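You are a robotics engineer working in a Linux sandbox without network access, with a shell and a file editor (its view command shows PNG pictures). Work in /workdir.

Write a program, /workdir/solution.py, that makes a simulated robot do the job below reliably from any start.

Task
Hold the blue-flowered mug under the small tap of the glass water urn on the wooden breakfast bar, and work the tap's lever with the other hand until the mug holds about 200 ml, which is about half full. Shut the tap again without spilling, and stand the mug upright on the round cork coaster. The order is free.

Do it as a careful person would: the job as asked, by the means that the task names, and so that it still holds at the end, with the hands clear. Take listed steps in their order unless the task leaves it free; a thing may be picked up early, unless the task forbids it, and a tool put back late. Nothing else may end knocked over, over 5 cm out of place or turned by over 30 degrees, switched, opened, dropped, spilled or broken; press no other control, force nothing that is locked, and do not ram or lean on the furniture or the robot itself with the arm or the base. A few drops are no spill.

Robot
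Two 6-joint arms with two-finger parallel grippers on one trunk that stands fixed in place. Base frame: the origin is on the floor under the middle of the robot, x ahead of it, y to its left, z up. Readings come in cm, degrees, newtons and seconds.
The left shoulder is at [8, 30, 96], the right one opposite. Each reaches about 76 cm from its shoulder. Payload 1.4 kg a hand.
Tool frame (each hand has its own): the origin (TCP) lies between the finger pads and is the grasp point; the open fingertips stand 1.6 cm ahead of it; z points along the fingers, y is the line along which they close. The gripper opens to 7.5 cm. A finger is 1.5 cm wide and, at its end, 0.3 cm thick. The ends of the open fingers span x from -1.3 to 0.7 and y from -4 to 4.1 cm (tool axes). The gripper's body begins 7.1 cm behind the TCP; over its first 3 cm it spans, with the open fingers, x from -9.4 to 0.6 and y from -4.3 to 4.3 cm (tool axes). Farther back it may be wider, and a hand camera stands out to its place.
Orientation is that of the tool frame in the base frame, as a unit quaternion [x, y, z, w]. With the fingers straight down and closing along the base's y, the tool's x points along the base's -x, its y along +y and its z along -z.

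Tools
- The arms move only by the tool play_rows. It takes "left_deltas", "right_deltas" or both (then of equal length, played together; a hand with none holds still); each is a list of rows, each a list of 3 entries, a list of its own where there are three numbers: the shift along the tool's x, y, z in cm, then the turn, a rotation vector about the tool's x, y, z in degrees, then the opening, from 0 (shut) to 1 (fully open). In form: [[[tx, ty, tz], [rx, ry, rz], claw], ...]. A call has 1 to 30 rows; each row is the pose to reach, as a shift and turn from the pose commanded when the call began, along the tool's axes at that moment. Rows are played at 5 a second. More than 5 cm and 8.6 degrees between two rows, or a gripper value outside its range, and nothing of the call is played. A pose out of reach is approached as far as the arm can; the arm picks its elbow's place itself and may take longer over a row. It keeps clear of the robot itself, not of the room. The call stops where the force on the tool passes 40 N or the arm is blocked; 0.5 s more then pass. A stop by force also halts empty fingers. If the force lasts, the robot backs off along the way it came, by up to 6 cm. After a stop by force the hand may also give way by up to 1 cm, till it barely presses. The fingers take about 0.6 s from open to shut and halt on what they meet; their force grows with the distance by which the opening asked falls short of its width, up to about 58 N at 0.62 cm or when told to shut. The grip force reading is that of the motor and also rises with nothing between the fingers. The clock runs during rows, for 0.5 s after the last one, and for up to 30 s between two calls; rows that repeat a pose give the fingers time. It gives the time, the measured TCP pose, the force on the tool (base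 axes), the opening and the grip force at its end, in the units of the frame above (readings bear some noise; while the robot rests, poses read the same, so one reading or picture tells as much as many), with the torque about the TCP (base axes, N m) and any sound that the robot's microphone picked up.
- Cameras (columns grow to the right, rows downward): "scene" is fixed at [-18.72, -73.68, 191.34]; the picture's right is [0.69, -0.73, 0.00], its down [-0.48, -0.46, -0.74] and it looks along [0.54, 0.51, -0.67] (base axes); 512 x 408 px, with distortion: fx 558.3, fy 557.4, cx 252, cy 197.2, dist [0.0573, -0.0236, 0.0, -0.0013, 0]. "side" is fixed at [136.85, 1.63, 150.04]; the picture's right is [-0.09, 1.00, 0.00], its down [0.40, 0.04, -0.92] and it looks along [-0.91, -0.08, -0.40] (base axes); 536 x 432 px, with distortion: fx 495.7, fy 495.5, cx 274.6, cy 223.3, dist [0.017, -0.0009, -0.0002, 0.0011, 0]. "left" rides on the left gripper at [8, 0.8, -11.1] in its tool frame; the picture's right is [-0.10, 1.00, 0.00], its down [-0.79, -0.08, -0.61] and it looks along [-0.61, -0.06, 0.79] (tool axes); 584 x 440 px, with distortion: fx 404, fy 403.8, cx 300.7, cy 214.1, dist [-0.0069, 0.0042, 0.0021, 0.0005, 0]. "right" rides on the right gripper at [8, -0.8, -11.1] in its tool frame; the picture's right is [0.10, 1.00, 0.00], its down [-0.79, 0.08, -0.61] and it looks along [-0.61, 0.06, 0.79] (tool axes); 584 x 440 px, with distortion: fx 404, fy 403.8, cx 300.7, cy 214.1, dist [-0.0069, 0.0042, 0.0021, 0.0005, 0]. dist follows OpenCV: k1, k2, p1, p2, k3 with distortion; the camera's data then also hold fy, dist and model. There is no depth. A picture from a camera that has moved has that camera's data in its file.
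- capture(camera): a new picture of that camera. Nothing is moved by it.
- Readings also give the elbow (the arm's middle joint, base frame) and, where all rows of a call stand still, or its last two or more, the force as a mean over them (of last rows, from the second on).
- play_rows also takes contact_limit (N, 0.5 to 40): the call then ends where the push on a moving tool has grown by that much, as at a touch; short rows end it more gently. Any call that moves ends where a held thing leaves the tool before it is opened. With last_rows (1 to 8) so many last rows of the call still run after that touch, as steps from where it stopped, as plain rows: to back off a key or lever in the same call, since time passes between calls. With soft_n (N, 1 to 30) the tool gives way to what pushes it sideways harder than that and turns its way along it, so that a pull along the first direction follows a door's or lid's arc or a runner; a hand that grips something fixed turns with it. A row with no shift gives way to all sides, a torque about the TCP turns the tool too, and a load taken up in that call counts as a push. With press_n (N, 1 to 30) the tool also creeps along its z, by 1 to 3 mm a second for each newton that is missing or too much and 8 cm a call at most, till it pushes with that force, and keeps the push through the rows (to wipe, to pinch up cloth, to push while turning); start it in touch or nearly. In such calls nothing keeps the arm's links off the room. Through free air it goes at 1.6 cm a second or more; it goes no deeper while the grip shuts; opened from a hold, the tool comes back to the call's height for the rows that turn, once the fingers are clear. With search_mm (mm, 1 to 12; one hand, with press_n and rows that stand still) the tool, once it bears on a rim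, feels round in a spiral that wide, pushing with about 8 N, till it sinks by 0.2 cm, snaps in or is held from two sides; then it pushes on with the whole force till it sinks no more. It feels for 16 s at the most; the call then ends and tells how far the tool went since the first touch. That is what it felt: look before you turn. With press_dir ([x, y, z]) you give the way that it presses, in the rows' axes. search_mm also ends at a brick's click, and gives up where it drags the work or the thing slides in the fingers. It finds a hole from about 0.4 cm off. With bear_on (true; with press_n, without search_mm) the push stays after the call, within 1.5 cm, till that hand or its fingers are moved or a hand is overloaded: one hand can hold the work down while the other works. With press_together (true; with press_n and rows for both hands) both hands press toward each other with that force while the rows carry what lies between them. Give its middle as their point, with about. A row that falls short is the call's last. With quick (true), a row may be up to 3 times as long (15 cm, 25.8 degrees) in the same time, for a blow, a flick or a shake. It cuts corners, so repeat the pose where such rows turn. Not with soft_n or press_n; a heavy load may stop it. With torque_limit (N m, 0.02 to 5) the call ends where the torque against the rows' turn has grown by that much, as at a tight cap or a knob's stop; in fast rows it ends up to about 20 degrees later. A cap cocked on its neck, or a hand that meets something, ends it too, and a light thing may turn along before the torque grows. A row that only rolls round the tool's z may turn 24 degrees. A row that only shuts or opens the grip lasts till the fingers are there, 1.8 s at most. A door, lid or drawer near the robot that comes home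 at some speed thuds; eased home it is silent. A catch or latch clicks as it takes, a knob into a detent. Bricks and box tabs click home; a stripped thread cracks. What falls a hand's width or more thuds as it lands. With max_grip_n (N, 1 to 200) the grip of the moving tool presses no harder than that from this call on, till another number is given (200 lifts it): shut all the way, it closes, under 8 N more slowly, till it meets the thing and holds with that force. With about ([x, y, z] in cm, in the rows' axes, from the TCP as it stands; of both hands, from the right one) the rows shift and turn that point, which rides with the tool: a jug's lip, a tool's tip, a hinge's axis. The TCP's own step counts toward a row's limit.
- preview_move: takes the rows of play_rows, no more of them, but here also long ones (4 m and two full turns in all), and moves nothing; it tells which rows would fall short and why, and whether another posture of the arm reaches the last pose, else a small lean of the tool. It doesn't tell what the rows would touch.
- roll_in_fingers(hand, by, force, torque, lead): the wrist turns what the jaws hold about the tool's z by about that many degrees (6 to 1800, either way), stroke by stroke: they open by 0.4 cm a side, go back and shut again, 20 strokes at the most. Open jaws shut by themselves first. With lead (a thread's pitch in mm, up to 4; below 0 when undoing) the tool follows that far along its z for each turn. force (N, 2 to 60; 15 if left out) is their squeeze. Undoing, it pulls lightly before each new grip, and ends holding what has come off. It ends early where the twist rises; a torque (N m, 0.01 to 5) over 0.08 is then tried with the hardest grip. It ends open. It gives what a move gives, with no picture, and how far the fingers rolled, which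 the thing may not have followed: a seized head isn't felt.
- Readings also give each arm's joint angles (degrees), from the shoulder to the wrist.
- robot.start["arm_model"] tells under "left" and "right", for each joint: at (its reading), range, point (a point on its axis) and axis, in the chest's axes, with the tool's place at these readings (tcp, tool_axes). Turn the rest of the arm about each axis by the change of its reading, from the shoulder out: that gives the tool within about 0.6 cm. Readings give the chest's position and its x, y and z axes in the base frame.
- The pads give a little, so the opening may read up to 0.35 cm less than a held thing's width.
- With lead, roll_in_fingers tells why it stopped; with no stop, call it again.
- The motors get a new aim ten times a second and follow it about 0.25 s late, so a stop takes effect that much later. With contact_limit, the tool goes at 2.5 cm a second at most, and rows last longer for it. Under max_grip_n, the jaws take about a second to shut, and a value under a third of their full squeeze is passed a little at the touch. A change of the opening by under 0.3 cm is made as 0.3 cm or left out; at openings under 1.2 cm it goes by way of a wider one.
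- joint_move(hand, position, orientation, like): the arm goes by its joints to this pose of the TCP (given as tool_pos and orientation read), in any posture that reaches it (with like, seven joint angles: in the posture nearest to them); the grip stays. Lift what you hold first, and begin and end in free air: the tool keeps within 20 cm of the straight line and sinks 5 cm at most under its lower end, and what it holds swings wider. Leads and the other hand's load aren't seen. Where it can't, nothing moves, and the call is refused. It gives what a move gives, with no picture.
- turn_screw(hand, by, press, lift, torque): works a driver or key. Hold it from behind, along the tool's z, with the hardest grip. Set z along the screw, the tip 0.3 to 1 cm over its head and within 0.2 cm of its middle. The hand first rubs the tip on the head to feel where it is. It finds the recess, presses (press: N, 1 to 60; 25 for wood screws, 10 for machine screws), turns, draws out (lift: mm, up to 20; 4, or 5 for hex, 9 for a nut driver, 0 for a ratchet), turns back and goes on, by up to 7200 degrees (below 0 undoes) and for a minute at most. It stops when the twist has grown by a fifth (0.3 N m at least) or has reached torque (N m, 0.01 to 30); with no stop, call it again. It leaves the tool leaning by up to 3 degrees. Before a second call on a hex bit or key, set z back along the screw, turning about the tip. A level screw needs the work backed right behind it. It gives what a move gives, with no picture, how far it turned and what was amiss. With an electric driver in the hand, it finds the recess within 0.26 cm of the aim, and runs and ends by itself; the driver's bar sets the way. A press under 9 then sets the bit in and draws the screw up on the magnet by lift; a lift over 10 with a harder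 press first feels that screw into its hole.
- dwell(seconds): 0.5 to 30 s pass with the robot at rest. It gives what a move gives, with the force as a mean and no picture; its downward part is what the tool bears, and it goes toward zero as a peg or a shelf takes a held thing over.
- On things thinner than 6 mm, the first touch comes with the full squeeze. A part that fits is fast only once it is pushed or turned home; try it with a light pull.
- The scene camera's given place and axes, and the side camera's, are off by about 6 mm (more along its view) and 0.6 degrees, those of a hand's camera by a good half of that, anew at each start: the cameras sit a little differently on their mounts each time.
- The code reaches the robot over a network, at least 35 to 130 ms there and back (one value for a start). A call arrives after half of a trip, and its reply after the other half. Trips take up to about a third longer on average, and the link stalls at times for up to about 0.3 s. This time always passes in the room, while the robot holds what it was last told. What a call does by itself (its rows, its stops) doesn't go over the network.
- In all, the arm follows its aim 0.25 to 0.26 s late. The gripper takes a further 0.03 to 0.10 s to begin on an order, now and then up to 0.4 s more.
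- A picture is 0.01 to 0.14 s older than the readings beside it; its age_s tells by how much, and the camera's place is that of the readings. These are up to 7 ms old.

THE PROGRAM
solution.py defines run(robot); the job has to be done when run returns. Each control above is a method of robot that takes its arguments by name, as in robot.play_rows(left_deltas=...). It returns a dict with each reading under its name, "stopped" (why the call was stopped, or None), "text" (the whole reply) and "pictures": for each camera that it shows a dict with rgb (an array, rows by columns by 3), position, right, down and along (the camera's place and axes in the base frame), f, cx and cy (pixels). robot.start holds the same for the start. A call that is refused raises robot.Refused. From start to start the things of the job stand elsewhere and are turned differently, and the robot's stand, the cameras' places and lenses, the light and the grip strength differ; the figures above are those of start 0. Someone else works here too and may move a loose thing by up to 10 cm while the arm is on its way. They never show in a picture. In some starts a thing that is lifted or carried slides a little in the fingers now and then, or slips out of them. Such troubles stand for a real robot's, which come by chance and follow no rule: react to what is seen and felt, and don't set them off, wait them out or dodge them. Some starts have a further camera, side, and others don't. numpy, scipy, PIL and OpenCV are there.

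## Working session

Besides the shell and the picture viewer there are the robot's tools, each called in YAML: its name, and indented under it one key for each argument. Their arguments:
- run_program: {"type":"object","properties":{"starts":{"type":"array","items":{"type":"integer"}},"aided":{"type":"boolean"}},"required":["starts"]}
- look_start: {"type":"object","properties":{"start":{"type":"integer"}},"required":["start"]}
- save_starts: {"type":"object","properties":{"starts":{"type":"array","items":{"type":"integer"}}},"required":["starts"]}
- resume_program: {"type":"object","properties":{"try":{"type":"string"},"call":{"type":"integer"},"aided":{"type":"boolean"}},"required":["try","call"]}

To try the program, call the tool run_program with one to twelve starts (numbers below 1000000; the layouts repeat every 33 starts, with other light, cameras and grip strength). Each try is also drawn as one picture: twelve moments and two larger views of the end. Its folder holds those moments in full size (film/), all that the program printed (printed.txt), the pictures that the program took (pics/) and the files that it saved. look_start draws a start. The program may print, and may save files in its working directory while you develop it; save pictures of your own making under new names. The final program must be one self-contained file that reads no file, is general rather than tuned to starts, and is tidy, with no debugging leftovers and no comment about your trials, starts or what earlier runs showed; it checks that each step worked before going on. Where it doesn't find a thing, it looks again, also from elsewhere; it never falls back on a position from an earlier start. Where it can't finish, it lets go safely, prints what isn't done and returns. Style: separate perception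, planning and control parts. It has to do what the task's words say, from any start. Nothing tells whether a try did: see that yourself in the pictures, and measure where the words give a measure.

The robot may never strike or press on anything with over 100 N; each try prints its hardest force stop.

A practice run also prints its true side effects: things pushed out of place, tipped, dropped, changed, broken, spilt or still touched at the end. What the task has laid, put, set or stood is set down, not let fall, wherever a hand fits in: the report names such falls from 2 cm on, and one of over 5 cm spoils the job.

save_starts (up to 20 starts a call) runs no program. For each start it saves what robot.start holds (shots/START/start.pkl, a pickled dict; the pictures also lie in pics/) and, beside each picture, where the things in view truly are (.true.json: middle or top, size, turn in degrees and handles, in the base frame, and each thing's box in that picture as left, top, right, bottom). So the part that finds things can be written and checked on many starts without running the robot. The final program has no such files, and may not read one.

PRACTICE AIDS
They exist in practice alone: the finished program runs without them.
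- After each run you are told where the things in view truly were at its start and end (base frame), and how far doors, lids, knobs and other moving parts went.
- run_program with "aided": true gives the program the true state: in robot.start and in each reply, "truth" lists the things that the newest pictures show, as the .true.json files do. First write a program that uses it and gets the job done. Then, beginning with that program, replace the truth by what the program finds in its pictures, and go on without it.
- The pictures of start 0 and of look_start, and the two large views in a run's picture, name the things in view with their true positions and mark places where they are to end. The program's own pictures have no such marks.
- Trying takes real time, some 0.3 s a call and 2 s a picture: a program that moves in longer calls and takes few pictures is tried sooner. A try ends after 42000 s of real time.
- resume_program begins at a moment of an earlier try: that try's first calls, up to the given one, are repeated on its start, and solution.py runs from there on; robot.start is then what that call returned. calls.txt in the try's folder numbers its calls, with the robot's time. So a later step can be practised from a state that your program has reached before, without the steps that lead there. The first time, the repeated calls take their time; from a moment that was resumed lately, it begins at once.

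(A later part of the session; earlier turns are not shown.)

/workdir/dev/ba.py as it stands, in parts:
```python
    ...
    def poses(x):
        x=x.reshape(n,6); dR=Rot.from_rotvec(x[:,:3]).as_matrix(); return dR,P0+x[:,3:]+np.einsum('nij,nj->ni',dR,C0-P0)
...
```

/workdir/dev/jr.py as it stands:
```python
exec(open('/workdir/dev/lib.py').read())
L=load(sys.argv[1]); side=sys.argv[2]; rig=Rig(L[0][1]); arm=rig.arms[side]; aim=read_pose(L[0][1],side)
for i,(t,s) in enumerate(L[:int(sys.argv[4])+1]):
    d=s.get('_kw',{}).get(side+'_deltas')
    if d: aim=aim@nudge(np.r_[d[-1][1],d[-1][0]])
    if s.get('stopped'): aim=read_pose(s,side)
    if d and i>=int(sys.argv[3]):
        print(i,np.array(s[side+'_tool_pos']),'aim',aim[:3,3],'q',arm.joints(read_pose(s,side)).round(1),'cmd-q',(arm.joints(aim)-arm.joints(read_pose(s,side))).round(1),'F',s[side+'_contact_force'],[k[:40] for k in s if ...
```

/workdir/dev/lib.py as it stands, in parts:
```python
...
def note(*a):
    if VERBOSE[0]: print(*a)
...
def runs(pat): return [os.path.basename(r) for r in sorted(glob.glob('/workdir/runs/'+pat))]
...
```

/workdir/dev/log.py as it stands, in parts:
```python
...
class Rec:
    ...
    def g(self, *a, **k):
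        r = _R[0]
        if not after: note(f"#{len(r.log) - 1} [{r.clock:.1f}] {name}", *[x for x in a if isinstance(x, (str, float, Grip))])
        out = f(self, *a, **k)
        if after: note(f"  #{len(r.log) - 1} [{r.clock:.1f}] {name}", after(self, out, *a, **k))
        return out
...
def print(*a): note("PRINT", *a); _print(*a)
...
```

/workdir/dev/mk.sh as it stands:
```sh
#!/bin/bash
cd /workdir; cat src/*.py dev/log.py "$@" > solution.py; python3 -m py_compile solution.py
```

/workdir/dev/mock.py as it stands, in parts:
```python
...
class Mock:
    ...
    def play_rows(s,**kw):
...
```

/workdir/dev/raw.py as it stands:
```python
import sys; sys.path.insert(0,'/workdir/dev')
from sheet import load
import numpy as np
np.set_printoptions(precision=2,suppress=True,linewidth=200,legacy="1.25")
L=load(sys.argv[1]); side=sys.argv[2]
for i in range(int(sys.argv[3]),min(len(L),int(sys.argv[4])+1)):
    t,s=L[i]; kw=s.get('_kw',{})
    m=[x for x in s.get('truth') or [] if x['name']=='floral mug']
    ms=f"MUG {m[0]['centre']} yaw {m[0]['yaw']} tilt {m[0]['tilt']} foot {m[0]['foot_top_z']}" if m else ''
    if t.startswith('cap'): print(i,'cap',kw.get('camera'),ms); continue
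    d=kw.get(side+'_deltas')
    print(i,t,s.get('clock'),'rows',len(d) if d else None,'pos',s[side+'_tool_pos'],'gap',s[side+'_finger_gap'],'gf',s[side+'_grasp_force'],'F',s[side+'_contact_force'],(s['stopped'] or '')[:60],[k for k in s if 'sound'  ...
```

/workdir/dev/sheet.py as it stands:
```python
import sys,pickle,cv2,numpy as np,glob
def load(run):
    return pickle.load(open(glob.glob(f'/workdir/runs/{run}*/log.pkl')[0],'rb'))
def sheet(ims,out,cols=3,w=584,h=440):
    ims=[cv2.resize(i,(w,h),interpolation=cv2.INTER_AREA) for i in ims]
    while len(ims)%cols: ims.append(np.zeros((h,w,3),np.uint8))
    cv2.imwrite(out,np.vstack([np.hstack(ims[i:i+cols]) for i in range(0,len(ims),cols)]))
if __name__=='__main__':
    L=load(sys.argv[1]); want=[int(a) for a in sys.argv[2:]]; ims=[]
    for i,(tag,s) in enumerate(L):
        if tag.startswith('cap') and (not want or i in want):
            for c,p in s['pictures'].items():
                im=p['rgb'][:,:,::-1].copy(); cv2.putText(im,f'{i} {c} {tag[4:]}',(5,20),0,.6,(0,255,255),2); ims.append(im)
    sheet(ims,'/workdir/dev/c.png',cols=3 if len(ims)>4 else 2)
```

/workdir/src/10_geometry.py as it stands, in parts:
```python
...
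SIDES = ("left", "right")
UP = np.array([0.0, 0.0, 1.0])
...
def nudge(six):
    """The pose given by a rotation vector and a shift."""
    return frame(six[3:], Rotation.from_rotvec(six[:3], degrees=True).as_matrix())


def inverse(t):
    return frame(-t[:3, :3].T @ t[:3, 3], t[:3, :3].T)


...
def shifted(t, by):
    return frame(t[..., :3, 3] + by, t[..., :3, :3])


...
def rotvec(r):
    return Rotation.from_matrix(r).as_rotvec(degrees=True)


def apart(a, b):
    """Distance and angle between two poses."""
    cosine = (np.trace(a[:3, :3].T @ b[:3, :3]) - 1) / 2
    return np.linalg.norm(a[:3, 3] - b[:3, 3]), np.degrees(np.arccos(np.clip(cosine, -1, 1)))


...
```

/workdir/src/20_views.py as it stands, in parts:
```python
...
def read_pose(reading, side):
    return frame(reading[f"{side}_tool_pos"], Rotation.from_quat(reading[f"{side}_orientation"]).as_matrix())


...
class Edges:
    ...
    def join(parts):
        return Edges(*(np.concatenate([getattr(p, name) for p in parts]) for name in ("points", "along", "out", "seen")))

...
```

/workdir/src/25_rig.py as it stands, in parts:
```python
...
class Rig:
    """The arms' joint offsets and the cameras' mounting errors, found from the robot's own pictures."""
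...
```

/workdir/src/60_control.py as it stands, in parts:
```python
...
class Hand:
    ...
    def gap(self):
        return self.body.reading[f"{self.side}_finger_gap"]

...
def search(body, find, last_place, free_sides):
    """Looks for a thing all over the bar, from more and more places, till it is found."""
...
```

```bash
cd /workdir/dev; cat > t53.py <<'EOF'
import glob,re,os
for f in sorted(glob.glob('/workdir/runs/0[12]*/out.txt')):
    name=f.split('/')[-2]
    if name[:3] not in ('014','023','024','025','026','029'): continue
    t=open(f).read()
    out=[]
    pos=[m.start() for m in re.finditer(r'pick_up ',t)]+[len(t)]
    for a,b in zip(pos,pos[1:]):
        seg=t[a:b]; g=re.search(r"side='(\w)\w*', pitch=(\d+), flank=(-?\d)",seg); gap=re.search(r'fingers \w+ 0.0 gap ([\d.]+)',seg)
        if not gap: continue
        full='pour' in t[:a]
        rest=seg[gap.end():]; n=len(re.findall('check_hold',rest.split('PRINT')[0])); pr=re.search(r'PRINT Could.*as (.*)',rest)
        tilts=[int(x) for x in re.findall(r'tilt (\d+)(?: lever|\n)',rest.split('set_down')[0])]
        out.append(f"{g[1]}{g[2]}{'H' if g[3]=='0' else 'R'}{'F' if full else ''} {gap[1]} ok{n} t{max(tilts+[0])}"+(' !'+pr[1][:22] if pr else ''))
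    print(name,' | '.join(out))
EOF
python3 t53.py
```

```text
014_start66 r50R 0.66 ok1 t3 | r50R 0.7 ok0 t0
014_start67 r50R 0.62 ok2 t2 | l65H 0.73 ok7 t5
014_start68 r55H 0.7 ok1 t5 | l65H 0.75 ok0 t4 | l65H 0.72 ok1 t9
014_start69 r65H 0.78 ok2 t4 | l65H 0.75 ok7 t10
023_start68 
024_start67 
025_start15 r50R 0.8 ok3 t3 !the hands have no way 
025_start20 r55H 0.7 ok3 t1 | l65H 0.77 ok11 t13
025_start21 r62R 1.07 ok0 t6 !slipped. | r62R 1.07 ok3 t1 !slipped. | r65H 0.75 ok1 t7 !slipped. | r65H 0.77 ok9 t2 | l55HF 0.78 ok0 t18 !slipped. | l55HF 0.78 ok4 t2
025_start22 l65H 0.77 ok0 t0 !the arm can). | r55H 0.77 ok3 t1 | l65H 0.77 ok1 t0 !a move ended early (st | l65H 0.77 ok0 t2 !slipped. | l65H 0.77 ok9 t10 !slipped.
026_start24 r55H 0.73 ok2 t1 | l65H 0.76 ok14 t2
026_start25 r50R 1.07 ok3 t6 | r55H 0.72 ok4 t2 | l55H 0.75 ok13 t11
026_start26 r50R 1.18 ok4 t2 | l65H 0.72 ok12 t3
026_start28 r55H 0.7 ok2 t1 | l65H 0.78 ok14 t1
026_start32 r55H 0.74 ok3 t2 | l65H 0.76 ok15 t4
026_start48 r50R 1.06 ok2 t3 | r55H 0.67 ok2 t2 | l65H 0.76 ok13 t3
029_start101 r55H 0.76 ok3 t1 | l65H 0.74 ok13 t2
029_start107 r50R 1.15 ok1 t10 !slipped. | r50R 1.15 ok4 t9 | r65H 0.76 ok7 t11 !slipped. | r65HF 0.76 ok6 t1 | l65HF 0.76 ok6 t3 !blocked; the commanded
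029_start109 r74R 0.86 ok3 t5
029_start111 r50R 1.15 ok0 t1 !slipped. | r50R 0.96 ok3 t1 | r50R 1.04 ok5 t1 | l65H 0.78 ok5 t9 !slipped. | l65HF 0.74 ok10 t2
029_start115 r50R 1.15 ok3 t2 | r50R 1.04 ok2 t1 | l55H 0.74 ok14 t1
029_start117 r50R 1.04 ok4 t2 | l55H 0.7 ok3 t1 | r65H 0.74 ok14 t1 | l55HF 0.72 ok6 t2
029_start118 r50R 0.99 ok2 t2 !slipped. | r50R 0.96 ok1 t5 !slipped. | r50R 1.0 ok2 t5 | r65H 0.76 ok11 t3 | l55HF 0.78 ok0 t17 !slipped. | l55HF 0.78 ok0 t15 !slipped. | l55HF 0.73 ok5 t1
029_start126 r50R 0.91 ok2 t4
029_start99 r50R 1.05 ok4 t2 | r50R 0.99 ok2 t1 | l65H 0.75 ok14 t3
```

```bash
cd /workdir/dev; python3 jr.py 029_start107 left 200 228; python3 raw.py 029_start107 left 214 228; grep -n "#22[0-3]\|#21[5-9]\|STOP" ../runs/029_start107/out.txt | cut -c1-220; python3 - <<'EOF'
exec(open('/workdir/dev/lib.py').read())
L=load('029_start107'); r=Rig(L[0][1]); a=r.arms['left']; print(a.links,a.limits,a.tool,a.base,a.jut)
EOF
```

```text
201 [ 55.4    0.61 102.39] aim [ 55.81   0.62 102.39] q [-37.3  26.5  70.7  19.6  26.8 -13.3] cmd-q [ 0.4  0.6 -0.8 -0.1 -0.5  0.3] F [-4.6, 2.6, -1.2] []
202 [ 55.45   0.58 102.41] aim [ 55.81   0.62 102.39] q [-37.2  26.6  70.5  19.7  26.5 -13.5] cmd-q [ 0.3  0.6 -0.6 -0.2 -0.2  0.5] F [-5.0, 3.5, 0.2] []
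204 [ 55.54   0.6  103.73] aim [ 56.78   0.29 110.52] q [-37.1  26.3  68.1  22.2  26.2 -13.2] cmd-q [ 0.  -2.6 -2.8 -5.9  1.7  0.3] F [-0.9, 0.7, -7.5] []
205 [ 55.78   0.42 105.18] aim [ 56.58   0.09 111.97] q [-37.4  26.   66.7  22.   27.6 -14. ] cmd-q [-0.2 -3.  -2.2 -6.1  1.6 -0.3] F [0.7, 0.2, -6.1] []
207 [ 59.22   3.57 105.54] aim [ 60.64   3.23 110.91] q [-32.1  27.8  64.8  19.5  23.2 -10.2] cmd-q [ 0.3 -1.1 -2.4 -6.5  0.5  0.2] F [-6.4, 2.7, -5.9] []
209 [ 63.12   7.27 105.85] aim [ 64.39   7.18 111.14] q [-25.9  31.7  58.4  21.2  17.5  -7.4] cmd-q [ 0.3 -1.2 -2.3 -5.9  0.3  0.4] F [-6.8, 3.2, -6.4] []
211 [ 67.31  11.05 106.34] aim [ 68.46  11.01 111.87] q [-19.8  38.3  46.7  25.9  11.6  -5. ] cmd-q [ 0.2 -1.4 -2.1 -6.1  0.3  0.5] F [-8.3, 2.3, -7.8] []
213 [ 69.89  13.57 106.76] aim [ 70.96  13.58 112.7 ] q [-16.3  40.5  45.6  20.4   8.3  -2.7] cmd-q [ 0.2 -1.  -2.9 -6.   0.   0.3] F [-9.7, 2.4, -6.9] []
215 [ 69.96  13.54 106.9 ] aim [ 70.96  13.59 112.68] q [-16.3  40.8  44.9  20.9   8.3  -2.6] cmd-q [ 0.1 -1.4 -1.7 -7.1  0.6  0.2] F [-2.9, 0.4, -3.3] []
216 [ 69.97  13.68 105.56] aim [ 71.04  13.65 111.21] q [-16.1  41.   46.6  19.9   7.7  -2.5] cmd-q [ 0.1 -1.4 -1.7 -6.9  0.4  0.1] F [3.1, -1.1, 0.0] []
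221 [ 68.35  13.3  105.36] aim [ 68.89  13.18 113.03] q [-17.1  36.8  54.4  16.    8.9  -2.4] cmd-q [-0.1 -3.3 -1.5 -7.   0.5 -0.1] F [8.8, -2.2, -3.7] []
222 [ 67.46  13.91 103.49] aim [ 67.46  13.91 103.49] q [-16.5  36.6  55.1  20.1   7.8  -2.8] cmd-q [0. 0. 0. 0. 0. 0.] F [-1.6, -0.4, -1.3] []
223 [ 67.21  13.78 103.31] aim [ 66.93  13.98 103.96] q [-16.7  34.7  61.   13.2   7.9  -2.7] cmd-q [-0.1 -1.1  0.7 -0.1  0.6  0.5] F [5.4, -2.3, 0.5] []
224 [ 67.28  13.77 103.25] aim [ 66.96  13.97 103.54] q [-16.7  34.7  61.5  12.3   8.   -2.8] cmd-q [-0.1 -0.9  0.6  0.4  0.4  0.5] F [5.3, -0.7, 1.4] []
225 [ 67.68  13.68 104.37] aim [ 66.96  13.97 103.54] q [-16.7  34.5  61.4  10.2   8.1  -2.7] cmd-q [-0.1 -0.7  0.8  2.5  0.3  0.5] F [3.7, -1.0, 1.3] []
226 [ 59.28  14.43 107.74] aim [ 58.44  14.41 106.92] q [-19.2  13.9  86.7   1.6  10.6  -3.2] cmd-q [-0.3 -0.6 -0.5  4.6  0.2 -0.6] F [6.0, -1.2, 1.5] []
227 [ 32.49  40.85 109.29] aim [ 31.85  40.9  110.28] q [ 34.9 -25.5  96.1  63.9 -28.3  24.3] cmd-q [-1.   3.2 -7.   8.   2.8  1.7] F [1.1, -0.2, 1.2] []
214 cap left MUG [74.6, 12.6, 104.1] yaw 173.0 tilt 3 foot [98.8, 109.4]
215 play_rows 343.6 rows 2 pos [69.96, 13.54, 106.9] gap 0.72 gf 51.7 F [-2.9, 0.4, -3.3]  [] MUG [74.7, 12.6, 104.3] yaw 173.0 tilt 3 foot [98.9, 109.6]
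216 play_rows 344.6 rows 2 pos [69.97, 13.68, 105.56] gap 0.72 gf 51.9 F [3.1, -1.1, 0.0]  [] MUG [74.6, 12.7, 102.9] yaw 173.0 tilt 2 foot [97.6, 108.1]
217 play_rows 351.1 rows None pos [69.98, 13.68, 105.49] gap 0.72 gf 52.1 F [0.5, -0.2, -2.3]  [] MUG [74.6, 12.7, 102.8] yaw 173.0 tilt 1 foot [97.6, 108.0]
218 cap right MUG [74.6, 12.7, 102.8] yaw 173.0 tilt 1 foot [97.5, 108.0]
219 play_rows 358.0 rows None pos [69.96, 13.68, 105.42] gap 0.72 gf 51.7 F [0.1, -1.3, -2.4]  [] MUG [74.6, 12.7, 102.7] yaw 173.0 tilt 1 foot [97.5, 107.8]
220 cap left MUG [74.6, 12.7, 102.7] yaw 173.0 tilt 1 foot [97.5, 107.8]
221 play_rows 359.5 rows 4 pos [68.35, 13.3, 105.36] gap 0.72 gf 51.8 F [8.8, -2.2, -3.7]  [] MUG [73.1, 12.7, 102.5] yaw 173.0 tilt 2 foot [97.3, 107.8]
222 play_rows 361.1 rows 2 pos [67.46, 13.91, 103.49] gap 0.74 gf 52.3 F [-1.6, -0.4, -1.3] stopped in row 2 (left hand): the arm was blocked; the comma [] MUG [72.0, 13.0, 100.8] yaw 172.0 tilt 1 foot [95.6, 106.0]
223 play_rows 362.5 rows 4 pos [67.21, 13.78, 103.31] gap 0.72 gf 52.0 F [5.4, -2.3, 0.5]  [] MUG [71.9, 13.0, 100.8] yaw 172.0 tilt 2 foot [95.5, 106.0]
224 play_rows 364.3 rows 6 pos [67.28, 13.77, 103.25] gap 0.72 gf 51.8 F [5.3, -0.7, 1.4]  [] MUG [72.0, 13.0, 100.8] yaw 172.0 tilt 2 foot [95.5, 106.1]
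225 play_rows 365.7 rows 2 pos [67.68, 13.68, 104.37] gap 4.43 gf 0.0 F [3.7, -1.0, 1.3]  [] MUG [72.4, 13.1, 100.7] yaw 172.0 tilt 0 foot [95.7, 105.7]
226 play_rows 368.4 rows 10 pos [59.28, 14.43, 107.74] gap 4.43 gf 0.0 F [6.0, -1.2, 1.5]  [] MUG [72.4, 13.1, 100.7] yaw 172.0 tilt 0 foot [95.7, 105.7]
227 play_rows 372.2 rows 16 pos [32.49, 40.85, 109.29] gap 4.43 gf 0.1 F [1.1, -0.2, 1.2]  [] MUG [72.4, 13.1, 100.7] yaw 172.0 tilt 0 foot [95.7, 105.7]
228 play_rows 373.3 rows None pos [32.49, 40.85, 109.28] gap 4.43 gf 0.1 F [1.1, 0.3, 0.8]  [] MUG [72.4, 13.1, 100.7] yaw 172.0 tilt 0 foot [95.7, 105.7]
334:  #216 [344.6] reach left err [ 0.11  0.03 -0.11] 0.2 trim [-0.02 -0.18  0.23 -0.54  0.13 -0.72]
335:  #218 [351.1] look right TRUE mug [76.59 12.46 97.8 ] yaw 173.0 tilt 1 lever 1.1
338:  #218 [351.1] coaster_in [73.81 13.14 95.91] mug [75.46 13.18 97.52] TRUE [75.3, 12.9, 95.3]
339:  #220 [358.0] look left TRUE mug [76.59 12.46 97.7 ] yaw 173.0 tilt 1 lever 1.1
341:  #220 [358.0] check_hold [75.34 13.2  97.3 ] yaw 174 tilt 0.6 floor 95.30 in hand [ 0.59  0.11 -0.31] [ 0.46 -4.4   0.21]
342:STOP 222 stopped in row 2 (left hand): the arm was blocked; the commanded pose is now the measured one
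344:#222 [361.1] set_down
[26.4  25.22  7.39] [[-148.    148.  ]
 [ -87.98  118.02]
 [ -11.77  161.23]
 [ -74.24  101.76]
 [ -88.     88.  ]
 [-118.    118.  ]] [ 4.4   0.01 16.63] [ 5.98 30.   96.  ] 2.000024999843752
```

```bash
cd /workdir/dev; cat > t54.py <<'EOF'
exec(open('/workdir/dev/lib.py').read())
rows=[]
for name in runs('02[5-9]*'):
    try: L=load(name)
    except Exception: continue
    aim={x:read_pose(L[0][1],x) for x in SIDES}; prev=L[0][1]
    if name[:3] in('027','028'): continue
    for i,(t,s) in enumerate(L):
        if t!='play_rows': continue
        for x in SIDES:
            d=s['_kw'].get(x+'_deltas')
            if d:
                a0=aim[x]; aim[x]=a0@nudge(np.r_[d[-1][1],d[-1][0]]); f,a=apart(aim[x],read_pose(prev if s['stopped'] else s,x))
                rows.append((round(f,1),round(a,1),name,i,x,len(d),round(apart(a0,aim[x])[0],1),round(apart(read_pose(prev,x),read_pose(s,x))[0],1),(s['stopped'] or '')[:70]))
        if s['stopped']: aim={x:read_pose(s,x) for x in SIDES}; print(name,i,s['stopped'])
        prev=s
for r in sorted(rows)[::-1][:25]: print(r)
print(load('029_start107')[222][1]['text'])
EOF
python3 t54.py
```

```text
025_start22 113 stopped in row 7 (left hand): the held thing left the tool; the commanded pose is now the measured one
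029_start107 222 stopped in row 2 (left hand): the arm was blocked; the commanded pose is now the measured one
(np.float64(12.3), np.float64(36.7), '025_start22', 113, 'left', 16, np.float64(12.8), np.float64(4.8), 'stopped in row 7 (left hand): the held thing left the tool; the comman')
(np.float64(8.4), np.float64(11.9), '029_start107', 222, 'left', 2, np.float64(1.1), np.float64(2.2), 'stopped in row 2 (left hand): the arm was blocked; the commanded pose ')
(np.float64(7.7), np.float64(12.2), '025_start21', 245, 'left', 2, np.float64(1.2), np.float64(0.7), '')
(np.float64(7.7), np.float64(11.9), '029_start107', 221, 'left', 4, np.float64(2.9), np.float64(1.7), '')
(np.float64(7.0), np.float64(11.2), '025_start21', 244, 'left', 3, np.float64(0.9), np.float64(1.1), '')
(np.float64(6.9), np.float64(11.3), '029_start107', 204, 'left', 7, np.float64(8.2), np.float64(1.3), '')
(np.float64(6.9), np.float64(11.3), '025_start21', 246, 'left', 2, np.float64(1.2), np.float64(0.7), '')
(np.float64(6.9), np.float64(11.2), '025_start21', 247, 'left', 7, np.float64(1.6), np.float64(1.5), '')
(np.float64(6.8), np.float64(11.4), '029_start107', 205, 'left', 2, np.float64(1.5), np.float64(1.5), '')
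(np.float64(6.7), np.float64(11.2), '025_start21', 181, 'right', 14, np.float64(6.8), np.float64(6.4), '')
(np.float64(6.7), np.float64(9.5), '029_start109', 48, 'right', 6, np.float64(1.6), np.float64(0.2), '')
(np.float64(6.5), np.float64(10.4), '025_start21', 235, 'left', 12, np.float64(6.5), np.float64(6.2), '')
(np.float64(6.4), np.float64(10.8), '026_start24', 121, 'left', 2, np.float64(1.2), np.float64(0.6), '')
(np.float64(6.4), np.float64(10.6), '025_start21', 239, 'left', 2, np.float64(1.4), np.float64(0.2), '')
(np.float64(6.3), np.float64(10.6), '029_start118', 262, 'left', 2, np.float64(1.6), np.float64(0.9), '')
(np.float64(6.3), np.float64(10.6), '029_start117', 178, 'left', 2, np.float64(1.3), np.float64(0.2), '')
(np.float64(6.3), np.float64(10.5), '029_start117', 184, 'left', 4, np.float64(2.0), np.float64(1.4), '')
(np.float64(6.3), np.float64(10.3), '029_start118', 263, 'left', 2, np.float64(0.7), np.float64(0.8), '')
(np.float64(6.2), np.float64(10.7), '029_start99', 159, 'left', 4, np.float64(1.9), np.float64(1.7), '')
(np.float64(6.2), np.float64(10.3), '025_start21', 186, 'right', 2, np.float64(0.3), np.float64(0.2), '')
(np.float64(6.2), np.float64(6.6), '029_start111', 204, 'left', 2, np.float64(1.3), np.float64(0.5), '')
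(np.float64(6.1), np.float64(10.8), '029_start117', 140, 'right', 10, np.float64(3.0), np.float64(2.6), '')
(np.float64(6.1), np.float64(10.7), '026_start24', 126, 'left', 3, np.float64(1.3), np.float64(1.2), '')
(np.float64(6.1), np.float64(10.2), '025_start21', 185, 'right', 2, np.float64(1.3), np.float64(0.5), '')
(np.float64(6.1), np.float64(9.6), '029_start109', 49, 'right', 2, np.float64(0.0), np.float64(0.8), '')
clock: 361.1
left_tool_pos: [67.46, 13.91, 103.49]
left_orientation: [0.061, 0.825, -0.038, 0.561]
left_contact_force: [-1.6, -0.4, -1.3]
left_ft_torque: [-0.02, 0.16, -0.06]
left_finger_gap: 0.74
left_grasp_force: 52.3
left_joint angles: [16.5, 36.6, 0.0, 68.9, 6.4, 97.8, 2.8]
left_elbow: [23.0, 24.89, 117.21]
right_tool_pos: [30.96, -41.22, 109.92]
right_orientation: [-0.017, 0.927, 0.002, 0.375]
right_contact_force: [0.0, -0.1, 0.5]
right_ft_torque: [-0.02, 0.02, 0.0]
right_finger_gap: 4.45
right_grasp_force: 0.0
right_joint angles: [-34.4, -21.2, 0.0, 101.2, 61.9, 66.0, -28.1]
right_elbow: [-0.21, -25.7, 120.61]
left joints allow a turn about the tool's z of: [120.0, -110.0]
chest position: [-0.02, 0.0, 96.0]
chest axes: [[1.0, 0.0, 0.0], [0.0, 1.0, 0.0], [0.0, 0.0, 1.0]]
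stops so far: 1
stopped in row 2 (left hand): the arm was blocked; the commanded pose is now the measured one
```

```bash
cd /workdir/dev; cat mkres.py; cat e14.py
```

```text
"""mkres.py run call script.py : builds solution.py that resumes with rig and scene of that run; script defines go(robot, body)"""
import sys,pickle,base64,glob,zlib,numpy as np,subprocess
sys.path.insert(0,'/workdir/dev')
from sheet import load
run,call,script=sys.argv[1],int(sys.argv[2]),sys.argv[3]
L=load(run); st=pickle.load(open(glob.glob(f'/workdir/runs/{run}*/rig.pkl')[0],'rb'))
s0={k:v for k,v in L[0][1].items() if k not in('text','truth')}
s0['pictures']={c:{**p,'rgb':np.zeros((8,8,3),np.uint8)} for c,p in s0['pictures'].items()}
later=[m for m in st['marks'] if m[0]>call and m[3] is not None]; earlier=[m for m in st['marks'] if m[0]<=call and m[3] is not None]
sc=(later[0] if later and later[0][0]<call+12 or not earlier else earlier[-1])[3]
reading={k:v for k,v in next(s for _,s in L[call::-1] if 'left_tool_pos' in s).items() if k not in ('pictures','text','truth','_kw')}
blob=base64.b64encode(zlib.compress(pickle.dumps((s0,st['off'],st['mounts'],st['bar'],sc,reading)))).decode()
open('/workdir/dev/res.py','w').write(f'''

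def _run(robot):
    import base64, zlib
    s0, off, mounts, bar, sc, reading = pickle.loads(zlib.decompress(base64.b64decode("{blob}")))
    robot.start = s0
    body = Body(robot); body.reading = reading; body.rig.mounts = mounts
    for s in SIDES:
        body.rig.arms[s].offsets = off[s]; h = body.hands[s]; h.start_anew(); h.opening = 0.0 if reading[s + "_grasp_force"] > 10 else min(h.gap, FULL_GAP)
    body.scene = Scene(Bar(bar), sc[2], sc[1], sc[0])
    go(robot, body)
''')
subprocess.run(['/workdir/dev/mk.sh','dev/res.py','dev/'+script])

def go(robot, body):
    L = body.hands["left"]
    body.rest("right")
    robot.capture(camera="left")
    a = shifted(L.goal, (-7, 5, 1.5)); L.follow(between(L.goal, a, 1.0, 4))
    a = shifted(a, (0, 0, 12)); L.follow(between(L.goal, a, 1.0, 4))
    sign = -1 if L.joints[5] > 0 else 1
    for k in range(1, 6):
        try:
            L.follow(between(L.goal, a @ frame(axes=turn(2, sign * 27 * k)), 1.0, 4))
        except Trouble as t:
            note(t)
    robot.capture(camera="scene"); note(k, robot.truth["floral mug"])
    robot.dwell(seconds=5.0)
```

```bash
cd /workdir/dev; cat > e20.py <<'EOF'


def go(robot, body):
    aim = np.array(AIM)
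    def play(poses, tag):
        nonlocal aim
        rows = [[s[:3, 3].tolist(), rotvec(s[:3, :3]).tolist(), 0.0] for s in inverse(aim) @ np.array(poses)]
        r = robot.play_rows(left_deltas=rows); aim = poses[-1]; p = read_pose(r, "left")
        note(tag, p[:3, 3], "lead", np.round(apart(aim, p), 2), r["stopped"], r["left_contact_force"])
        if r["stopped"]: aim = p
        return r["stopped"]
    # slow rise, then up-and-back, in small calls
    for k in range(6):
        if play([shifted(aim, 0.15 * j * UP) for j in range(1, 6)], f"rise {k}"): return
    for k in range(3):
        if play([shifted(aim, np.array([-0.15, 0, 0.15]) * j) for j in range(1, 6)], f"back {k}"): return
    for k in range(3):
        if play([shifted(aim, np.array([0.15, 0, 0.2]) * j) for j in range(1, 6)], f"out {k}"): return
    for step in (0.3, 0.5, 0.8, 1.2, 2.0):
        if play([shifted(aim, step * j * UP) for j in range(1, 4)], f"fast {step}"): return
EOF
python3 - <<'EOF'
exec(open('/workdir/dev/lib.py').read())
L=load('029_start107'); aim=read_pose(L[0][1],'left')
for i,(t,s) in enumerate(L[:221]):
    d=s.get('_kw',{}).get('left_deltas')
    if d: aim=aim@nudge(np.r_[d[-1][1],d[-1][0]])
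    if s.get('stopped'): aim=read_pose(s,'left')
open('/workdir/dev/e20.py','a').write(f'AIM = {aim.tolist()}\n')
EOF
python3 mkres.py 029_start107 220 e20.py; sed -n 218,224p ../runs/029_start107/calls.txt | cut -c1-150
```

```text
218 351.2 s capture
219 358.0 s play_rows
220 358.1 s capture
221 359.5 s play_rows
222 361.1 s play_rows
223 362.5 s play_rows
224 364.3 s play_rows
```

resume_program:
  try: "029_start107"
  call: 220
  aided: true

```text
start 107: the program ran to its end; ended at 380 s after 15 calls; force stops 0; side effects: mug is still touched; picture: runs/030_start107/film.png
truly, at the start (base frame, cm): floral mug middle [56.7, -32.7, 100.0], turned -33.0 degrees; cork coaster middle [75.3, 12.9, 95.3], turned -63.0 degrees; water filter urn tap middle [60.4, -7.4, 113.1], turned to 0.0 degrees (shut 0.0, open 80.0)
truly, at the end (base frame, cm): floral mug middle [72.7, 13.2, 105.6], turned 173.0 degrees; cork coaster middle [75.3, 12.9, 95.3], turned -63.0 degrees; water filter urn tap middle [60.3, -7.4, 113.1], turned to 1.1 degrees (shut 0.0, open 80.0); water filter urn middle [68.6, -15.6, 107.5], turned -135.0 degrees
truly, parts that move: water filter urn tap turns from 0 (shut) to 80 (open) degrees: 0 at the start, 0 to 29 on the way, 1.1 at the end
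```

```bash
cd /workdir; cat runs/030_start107/out.txt
```

```text
  #0 [0.0] __init__ None
rise 0 [ 69.99  13.64 105.77] lead [6.28 9.88] None [-7.8, 2.4, -6.8]
rise 1 [ 70.05  13.62 106.68] lead [6.11 9.88] None [-8.3, 1.7, -7.6]
rise 2 [ 70.14  13.63 107.58] lead [5.95 9.63] None [-7.4, 2.8, -7.1]
rise 3 [ 70.24  13.6  108.35] lead [5.92 9.63] None [-8.0, 2.9, -6.7]
rise 4 [ 70.29  13.62 109.24] lead [5.77 9.63] None [-8.6, 2.5, -8.4]
rise 5 [ 70.36  13.55 109.79] lead [5.96 9.78] None [-9.8, 2.8, -8.4]
back 0 [ 70.06  13.47 108.9 ] lead [ 7.57 11.22] None [10.6, -2.7, -2.0]
back 1 [ 69.51  13.56 110.33] lead [ 6.88 10.38] None [9.6, -2.2, -1.4]
back 2 [ 68.83  13.66 110.79] lead [ 7.17 10.81] None [12.0, -3.1, -1.0]
out 0 [ 68.96  13.65 113.12] lead [5.87 9.8 ] None [-15.3, 4.5, -12.9]
out 1 [ 69.91  13.52 113.22] lead [ 6.75 10.71] None [-7.3, 1.0, -8.6]
SOUND 12 ['left hand out of reach, approached as far as the arm can: row 1 (row 1: the arm is stretched; short by 0.4 cm and 0.0 degrees)']
out 2 [ 69.83  13.56 113.83] lead [7.23 9.97] None [-3.7, 1.1, -6.0]
SOUND 13 ['left hand out of reach, approached as far as the arm can: row 2 (row 2: the arm is stretched; short by 0.5 cm and 0.0 degrees)']
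fast 0.3 [ 69.75  13.6  114.17] lead [7.8 9.8] None [1.4, -0.6, -3.5]
SOUND 14 ['left hand out of reach, approached as far as the arm can: row 1 (row 1: the arm is stretched; short by 0.3 cm and 0.0 degrees)']
fast 0.5 [ 69.74  13.62 114.17] lead [9.28 9.8 ] None [1.1, 0.2, -2.4]
STOP 15 stopped in row 2 (left hand): the arm was blocked; the commanded pose is now the measured one
SOUND 15 ['left hand out of reach, approached as far as the arm can: row 1 (row 1: the arm is stretched; short by 0.7 cm and 0.0 degrees)']
fast 0.8 [ 68.74  13.78 109.11] lead [16.81 19.1 ] stopped in row 2 (left hand): the arm was blocked; the commanded pose is now the measured one [-3.1, 0.7, -3.5]
END 379.9 16 0
```

```bash
cd /workdir/dev; cat > t55.py <<'EOF'
import glob,re
for f in sorted(glob.glob('/workdir/runs/02[569]*/out.txt')):
    name=f.split('/')[-2]; t=open(f).read()
    for m in re.finditer(r'pour [\d.]+\n(.*?)inspect\n(.*?)inspect \(',t,re.S):
        seg=m[1]; side=re.search(r'fingers (\w+) 0.0',seg)
        sw=re.findall(r'swing (\S+) -> (\S+) got (\S+) T \[(.*?)\]',seg); sh=re.search(r'shut (\S+) (\S+)',seg)
        lv=re.findall(r'lever (-?[\d.]+)\n',m[2]); l0=re.findall(r'tilt \d+ lever (-?[\d.]+)\n',seg)
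        if sh: print(name,side[1][0],'stop %.1f lag %.1f'%(float(sh[1]),float(sh[2])),' | '.join(f"{b}:{c} Tz {d.split(',')[2]}" for a,b,c,d in sw),'before',l0[-1:],'after',lv[:1])
EOF
python3 t55.py
```

```text
025_start20 r stop -0.4 lag 0.0 35.0:34.6 Tz  -0.23 | -1.9:-1.1 Tz  0.69 before ['-0.0'] after ['-0.0']
025_start20 r stop 0.2 lag 0.6 35.0:34.6 Tz  -0.34 | -1.9:-0.9 Tz  0.68 before ['-0.0'] after ['-0.0']
025_start21 l stop 1.0 lag 0.6 20.0:20.4 Tz  -0.16 | -1.1:0.3 Tz  0.18 before ['0.8'] after ['0.6']
025_start21 l stop 0.6 lag 0.6 20.0:20.0 Tz  -0.22 | -1.5:-0.6 Tz  0.25 before ['1.1'] after ['0.0']
025_start22 r stop -0.3 lag 0.8 35.0:33.8 Tz  -0.25 | -2.7:-1.6 Tz  0.66 before ['0.1'] after ['-0.0']
025_start22 r stop -0.2 lag 0.7 35.0:34.2 Tz  -0.22 | -2.3:-1.4 Tz  0.61 before ['0.1'] after ['-0.0']
026_start24 r stop 0.4 lag 1.1 35.0:34.3 Tz  -0.32 | -2.2:-1.1 Tz  0.48 before ['0.5'] after ['-0.0']
026_start24 r stop 0.1 lag 0.1 35.0:34.9 Tz  -0.26 | -1.6:-0.9 Tz  0.66 before ['0.1'] after ['-0.0']
026_start25 r stop -0.1 lag 0.5 35.0:34.4 Tz  -0.19 | -2.1:-1.3 Tz  0.57 before ['0.3'] after ['-0.0']
026_start25 r stop 0.1 lag 0.0 35.0:35.1 Tz  -0.19 | -1.4:-0.6 Tz  0.6 before ['-0.0'] after ['-0.0']
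026_start26 r stop -0.0 lag 0.8 35.0:34.1 Tz  -0.26 | -2.4:-1.6 Tz  0.59 before ['0.0'] after ['-0.0']
026_start26 r stop 0.5 lag 0.7 35.0:34.8 Tz  -0.23 | -1.7:-0.6 Tz  0.52 before ['0.0'] after ['-0.0']
026_start28 r stop -0.1 lag 0.4 35.0:34.6 Tz  -0.3 | -1.9:-0.7 Tz  0.65 before ['0.1'] after ['-0.0']
026_start28 r stop -0.0 lag 0.4 35.0:34.6 Tz  -0.24 | -1.9:-0.9 Tz  0.73 before ['0.2'] after ['-0.0']
026_start32 r stop 0.0 lag 0.2 35.0:34.8 Tz  -0.28 | -1.7:-1.0 Tz  0.54 before ['0.2'] after ['-0.0']
026_start32 r stop -0.0 lag 1.0 35.0:34.0 Tz  -0.23 | -2.5:-1.2 Tz  0.76 before ['-0.0'] after ['-0.0']
026_start48 r stop -0.1 lag 0.4 35.0:34.5 Tz  -0.23 | -2.0:-0.7 Tz  0.36 before ['-0.0'] after ['-0.0']
026_start48 r stop -0.1 lag 0.4 35.0:34.5 Tz  -0.23 | -2.0:-1.1 Tz  0.65 before ['-0.0'] after ['-0.0']
029_start101 r stop -0.5 lag 0.5 35.0:34.0 Tz  -0.32 | -2.5:-1.6 Tz  0.47 before ['-0.0'] after ['-0.0']
029_start101 r stop 0.0 lag 0.6 35.0:34.4 Tz  -0.2 | -2.1:-1.0 Tz  0.42 before ['0.0'] after ['-0.0']
029_start107 l stop 0.6 lag 0.2 27.0:27.4 Tz  -0.19 | -1.1:-0.2 Tz  0.26 before ['0.2'] after ['0.0']
029_start107 l stop 0.3 lag 0.1 27.0:27.1 Tz  -0.2 | -1.4:-1.0 Tz  0.22 before ['1.6'] after ['1.1']
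029_start111 r stop 0.2 lag 0.3 35.0:35.0 Tz  -0.2 | -1.5:-0.7 Tz  0.61 before ['0.2'] after ['-0.0']
029_start111 r stop 0.5 lag 0.3 35.0:35.2 Tz  -0.26 | -1.3:-0.5 Tz  0.55 before ['0.2'] after ['-0.0']
029_start115 r stop -0.4 lag 0.8 35.0:33.8 Tz  -0.31 | -2.7:-2.0 Tz  0.55 before ['0.2'] after ['-0.0']
029_start115 r stop -0.6 lag 0.0 35.0:34.8 Tz  -0.19 | -2.1:-1.3 Tz  0.57 before ['-0.0'] after ['-0.0']
029_start117 l stop 0.3 lag 0.2 35.0:35.1 Tz  -0.31 | -1.4:-0.5 Tz  0.35 before ['0.1'] after ['-0.0']
029_start117 l stop -0.0 lag 0.0 35.0:35.0 Tz  -0.22 | -1.5:-0.5 Tz  0.34 before ['0.2'] after ['0.0']
029_start117 l stop 0.3 lag 0.4 35.0:34.9 Tz  -0.22 | -1.6:-0.7 Tz  0.26 before ['0.3'] after ['0.0']
029_start118 l stop 0.2 lag 0.0 35.0:35.2 Tz  -0.16 | -1.3:-0.5 Tz  0.25 before ['0.4'] after ['0.3']
029_start118 l stop 0.3 lag 0.0 35.0:35.5 Tz  -0.18 | -1.2:-0.4 Tz  0.27 before ['0.4'] after ['0.2']
029_start99 r stop 0.1 lag 0.5 35.0:34.6 Tz  -0.21 | -1.9:-1.1 Tz  0.65 before ['0.2'] after ['-0.0']
029_start99 r stop -0.2 lag 0.0 35.0:34.9 Tz  -0.23 | -1.7:-0.7 Tz  0.59 before ['0.1'] after ['-0.0']
```

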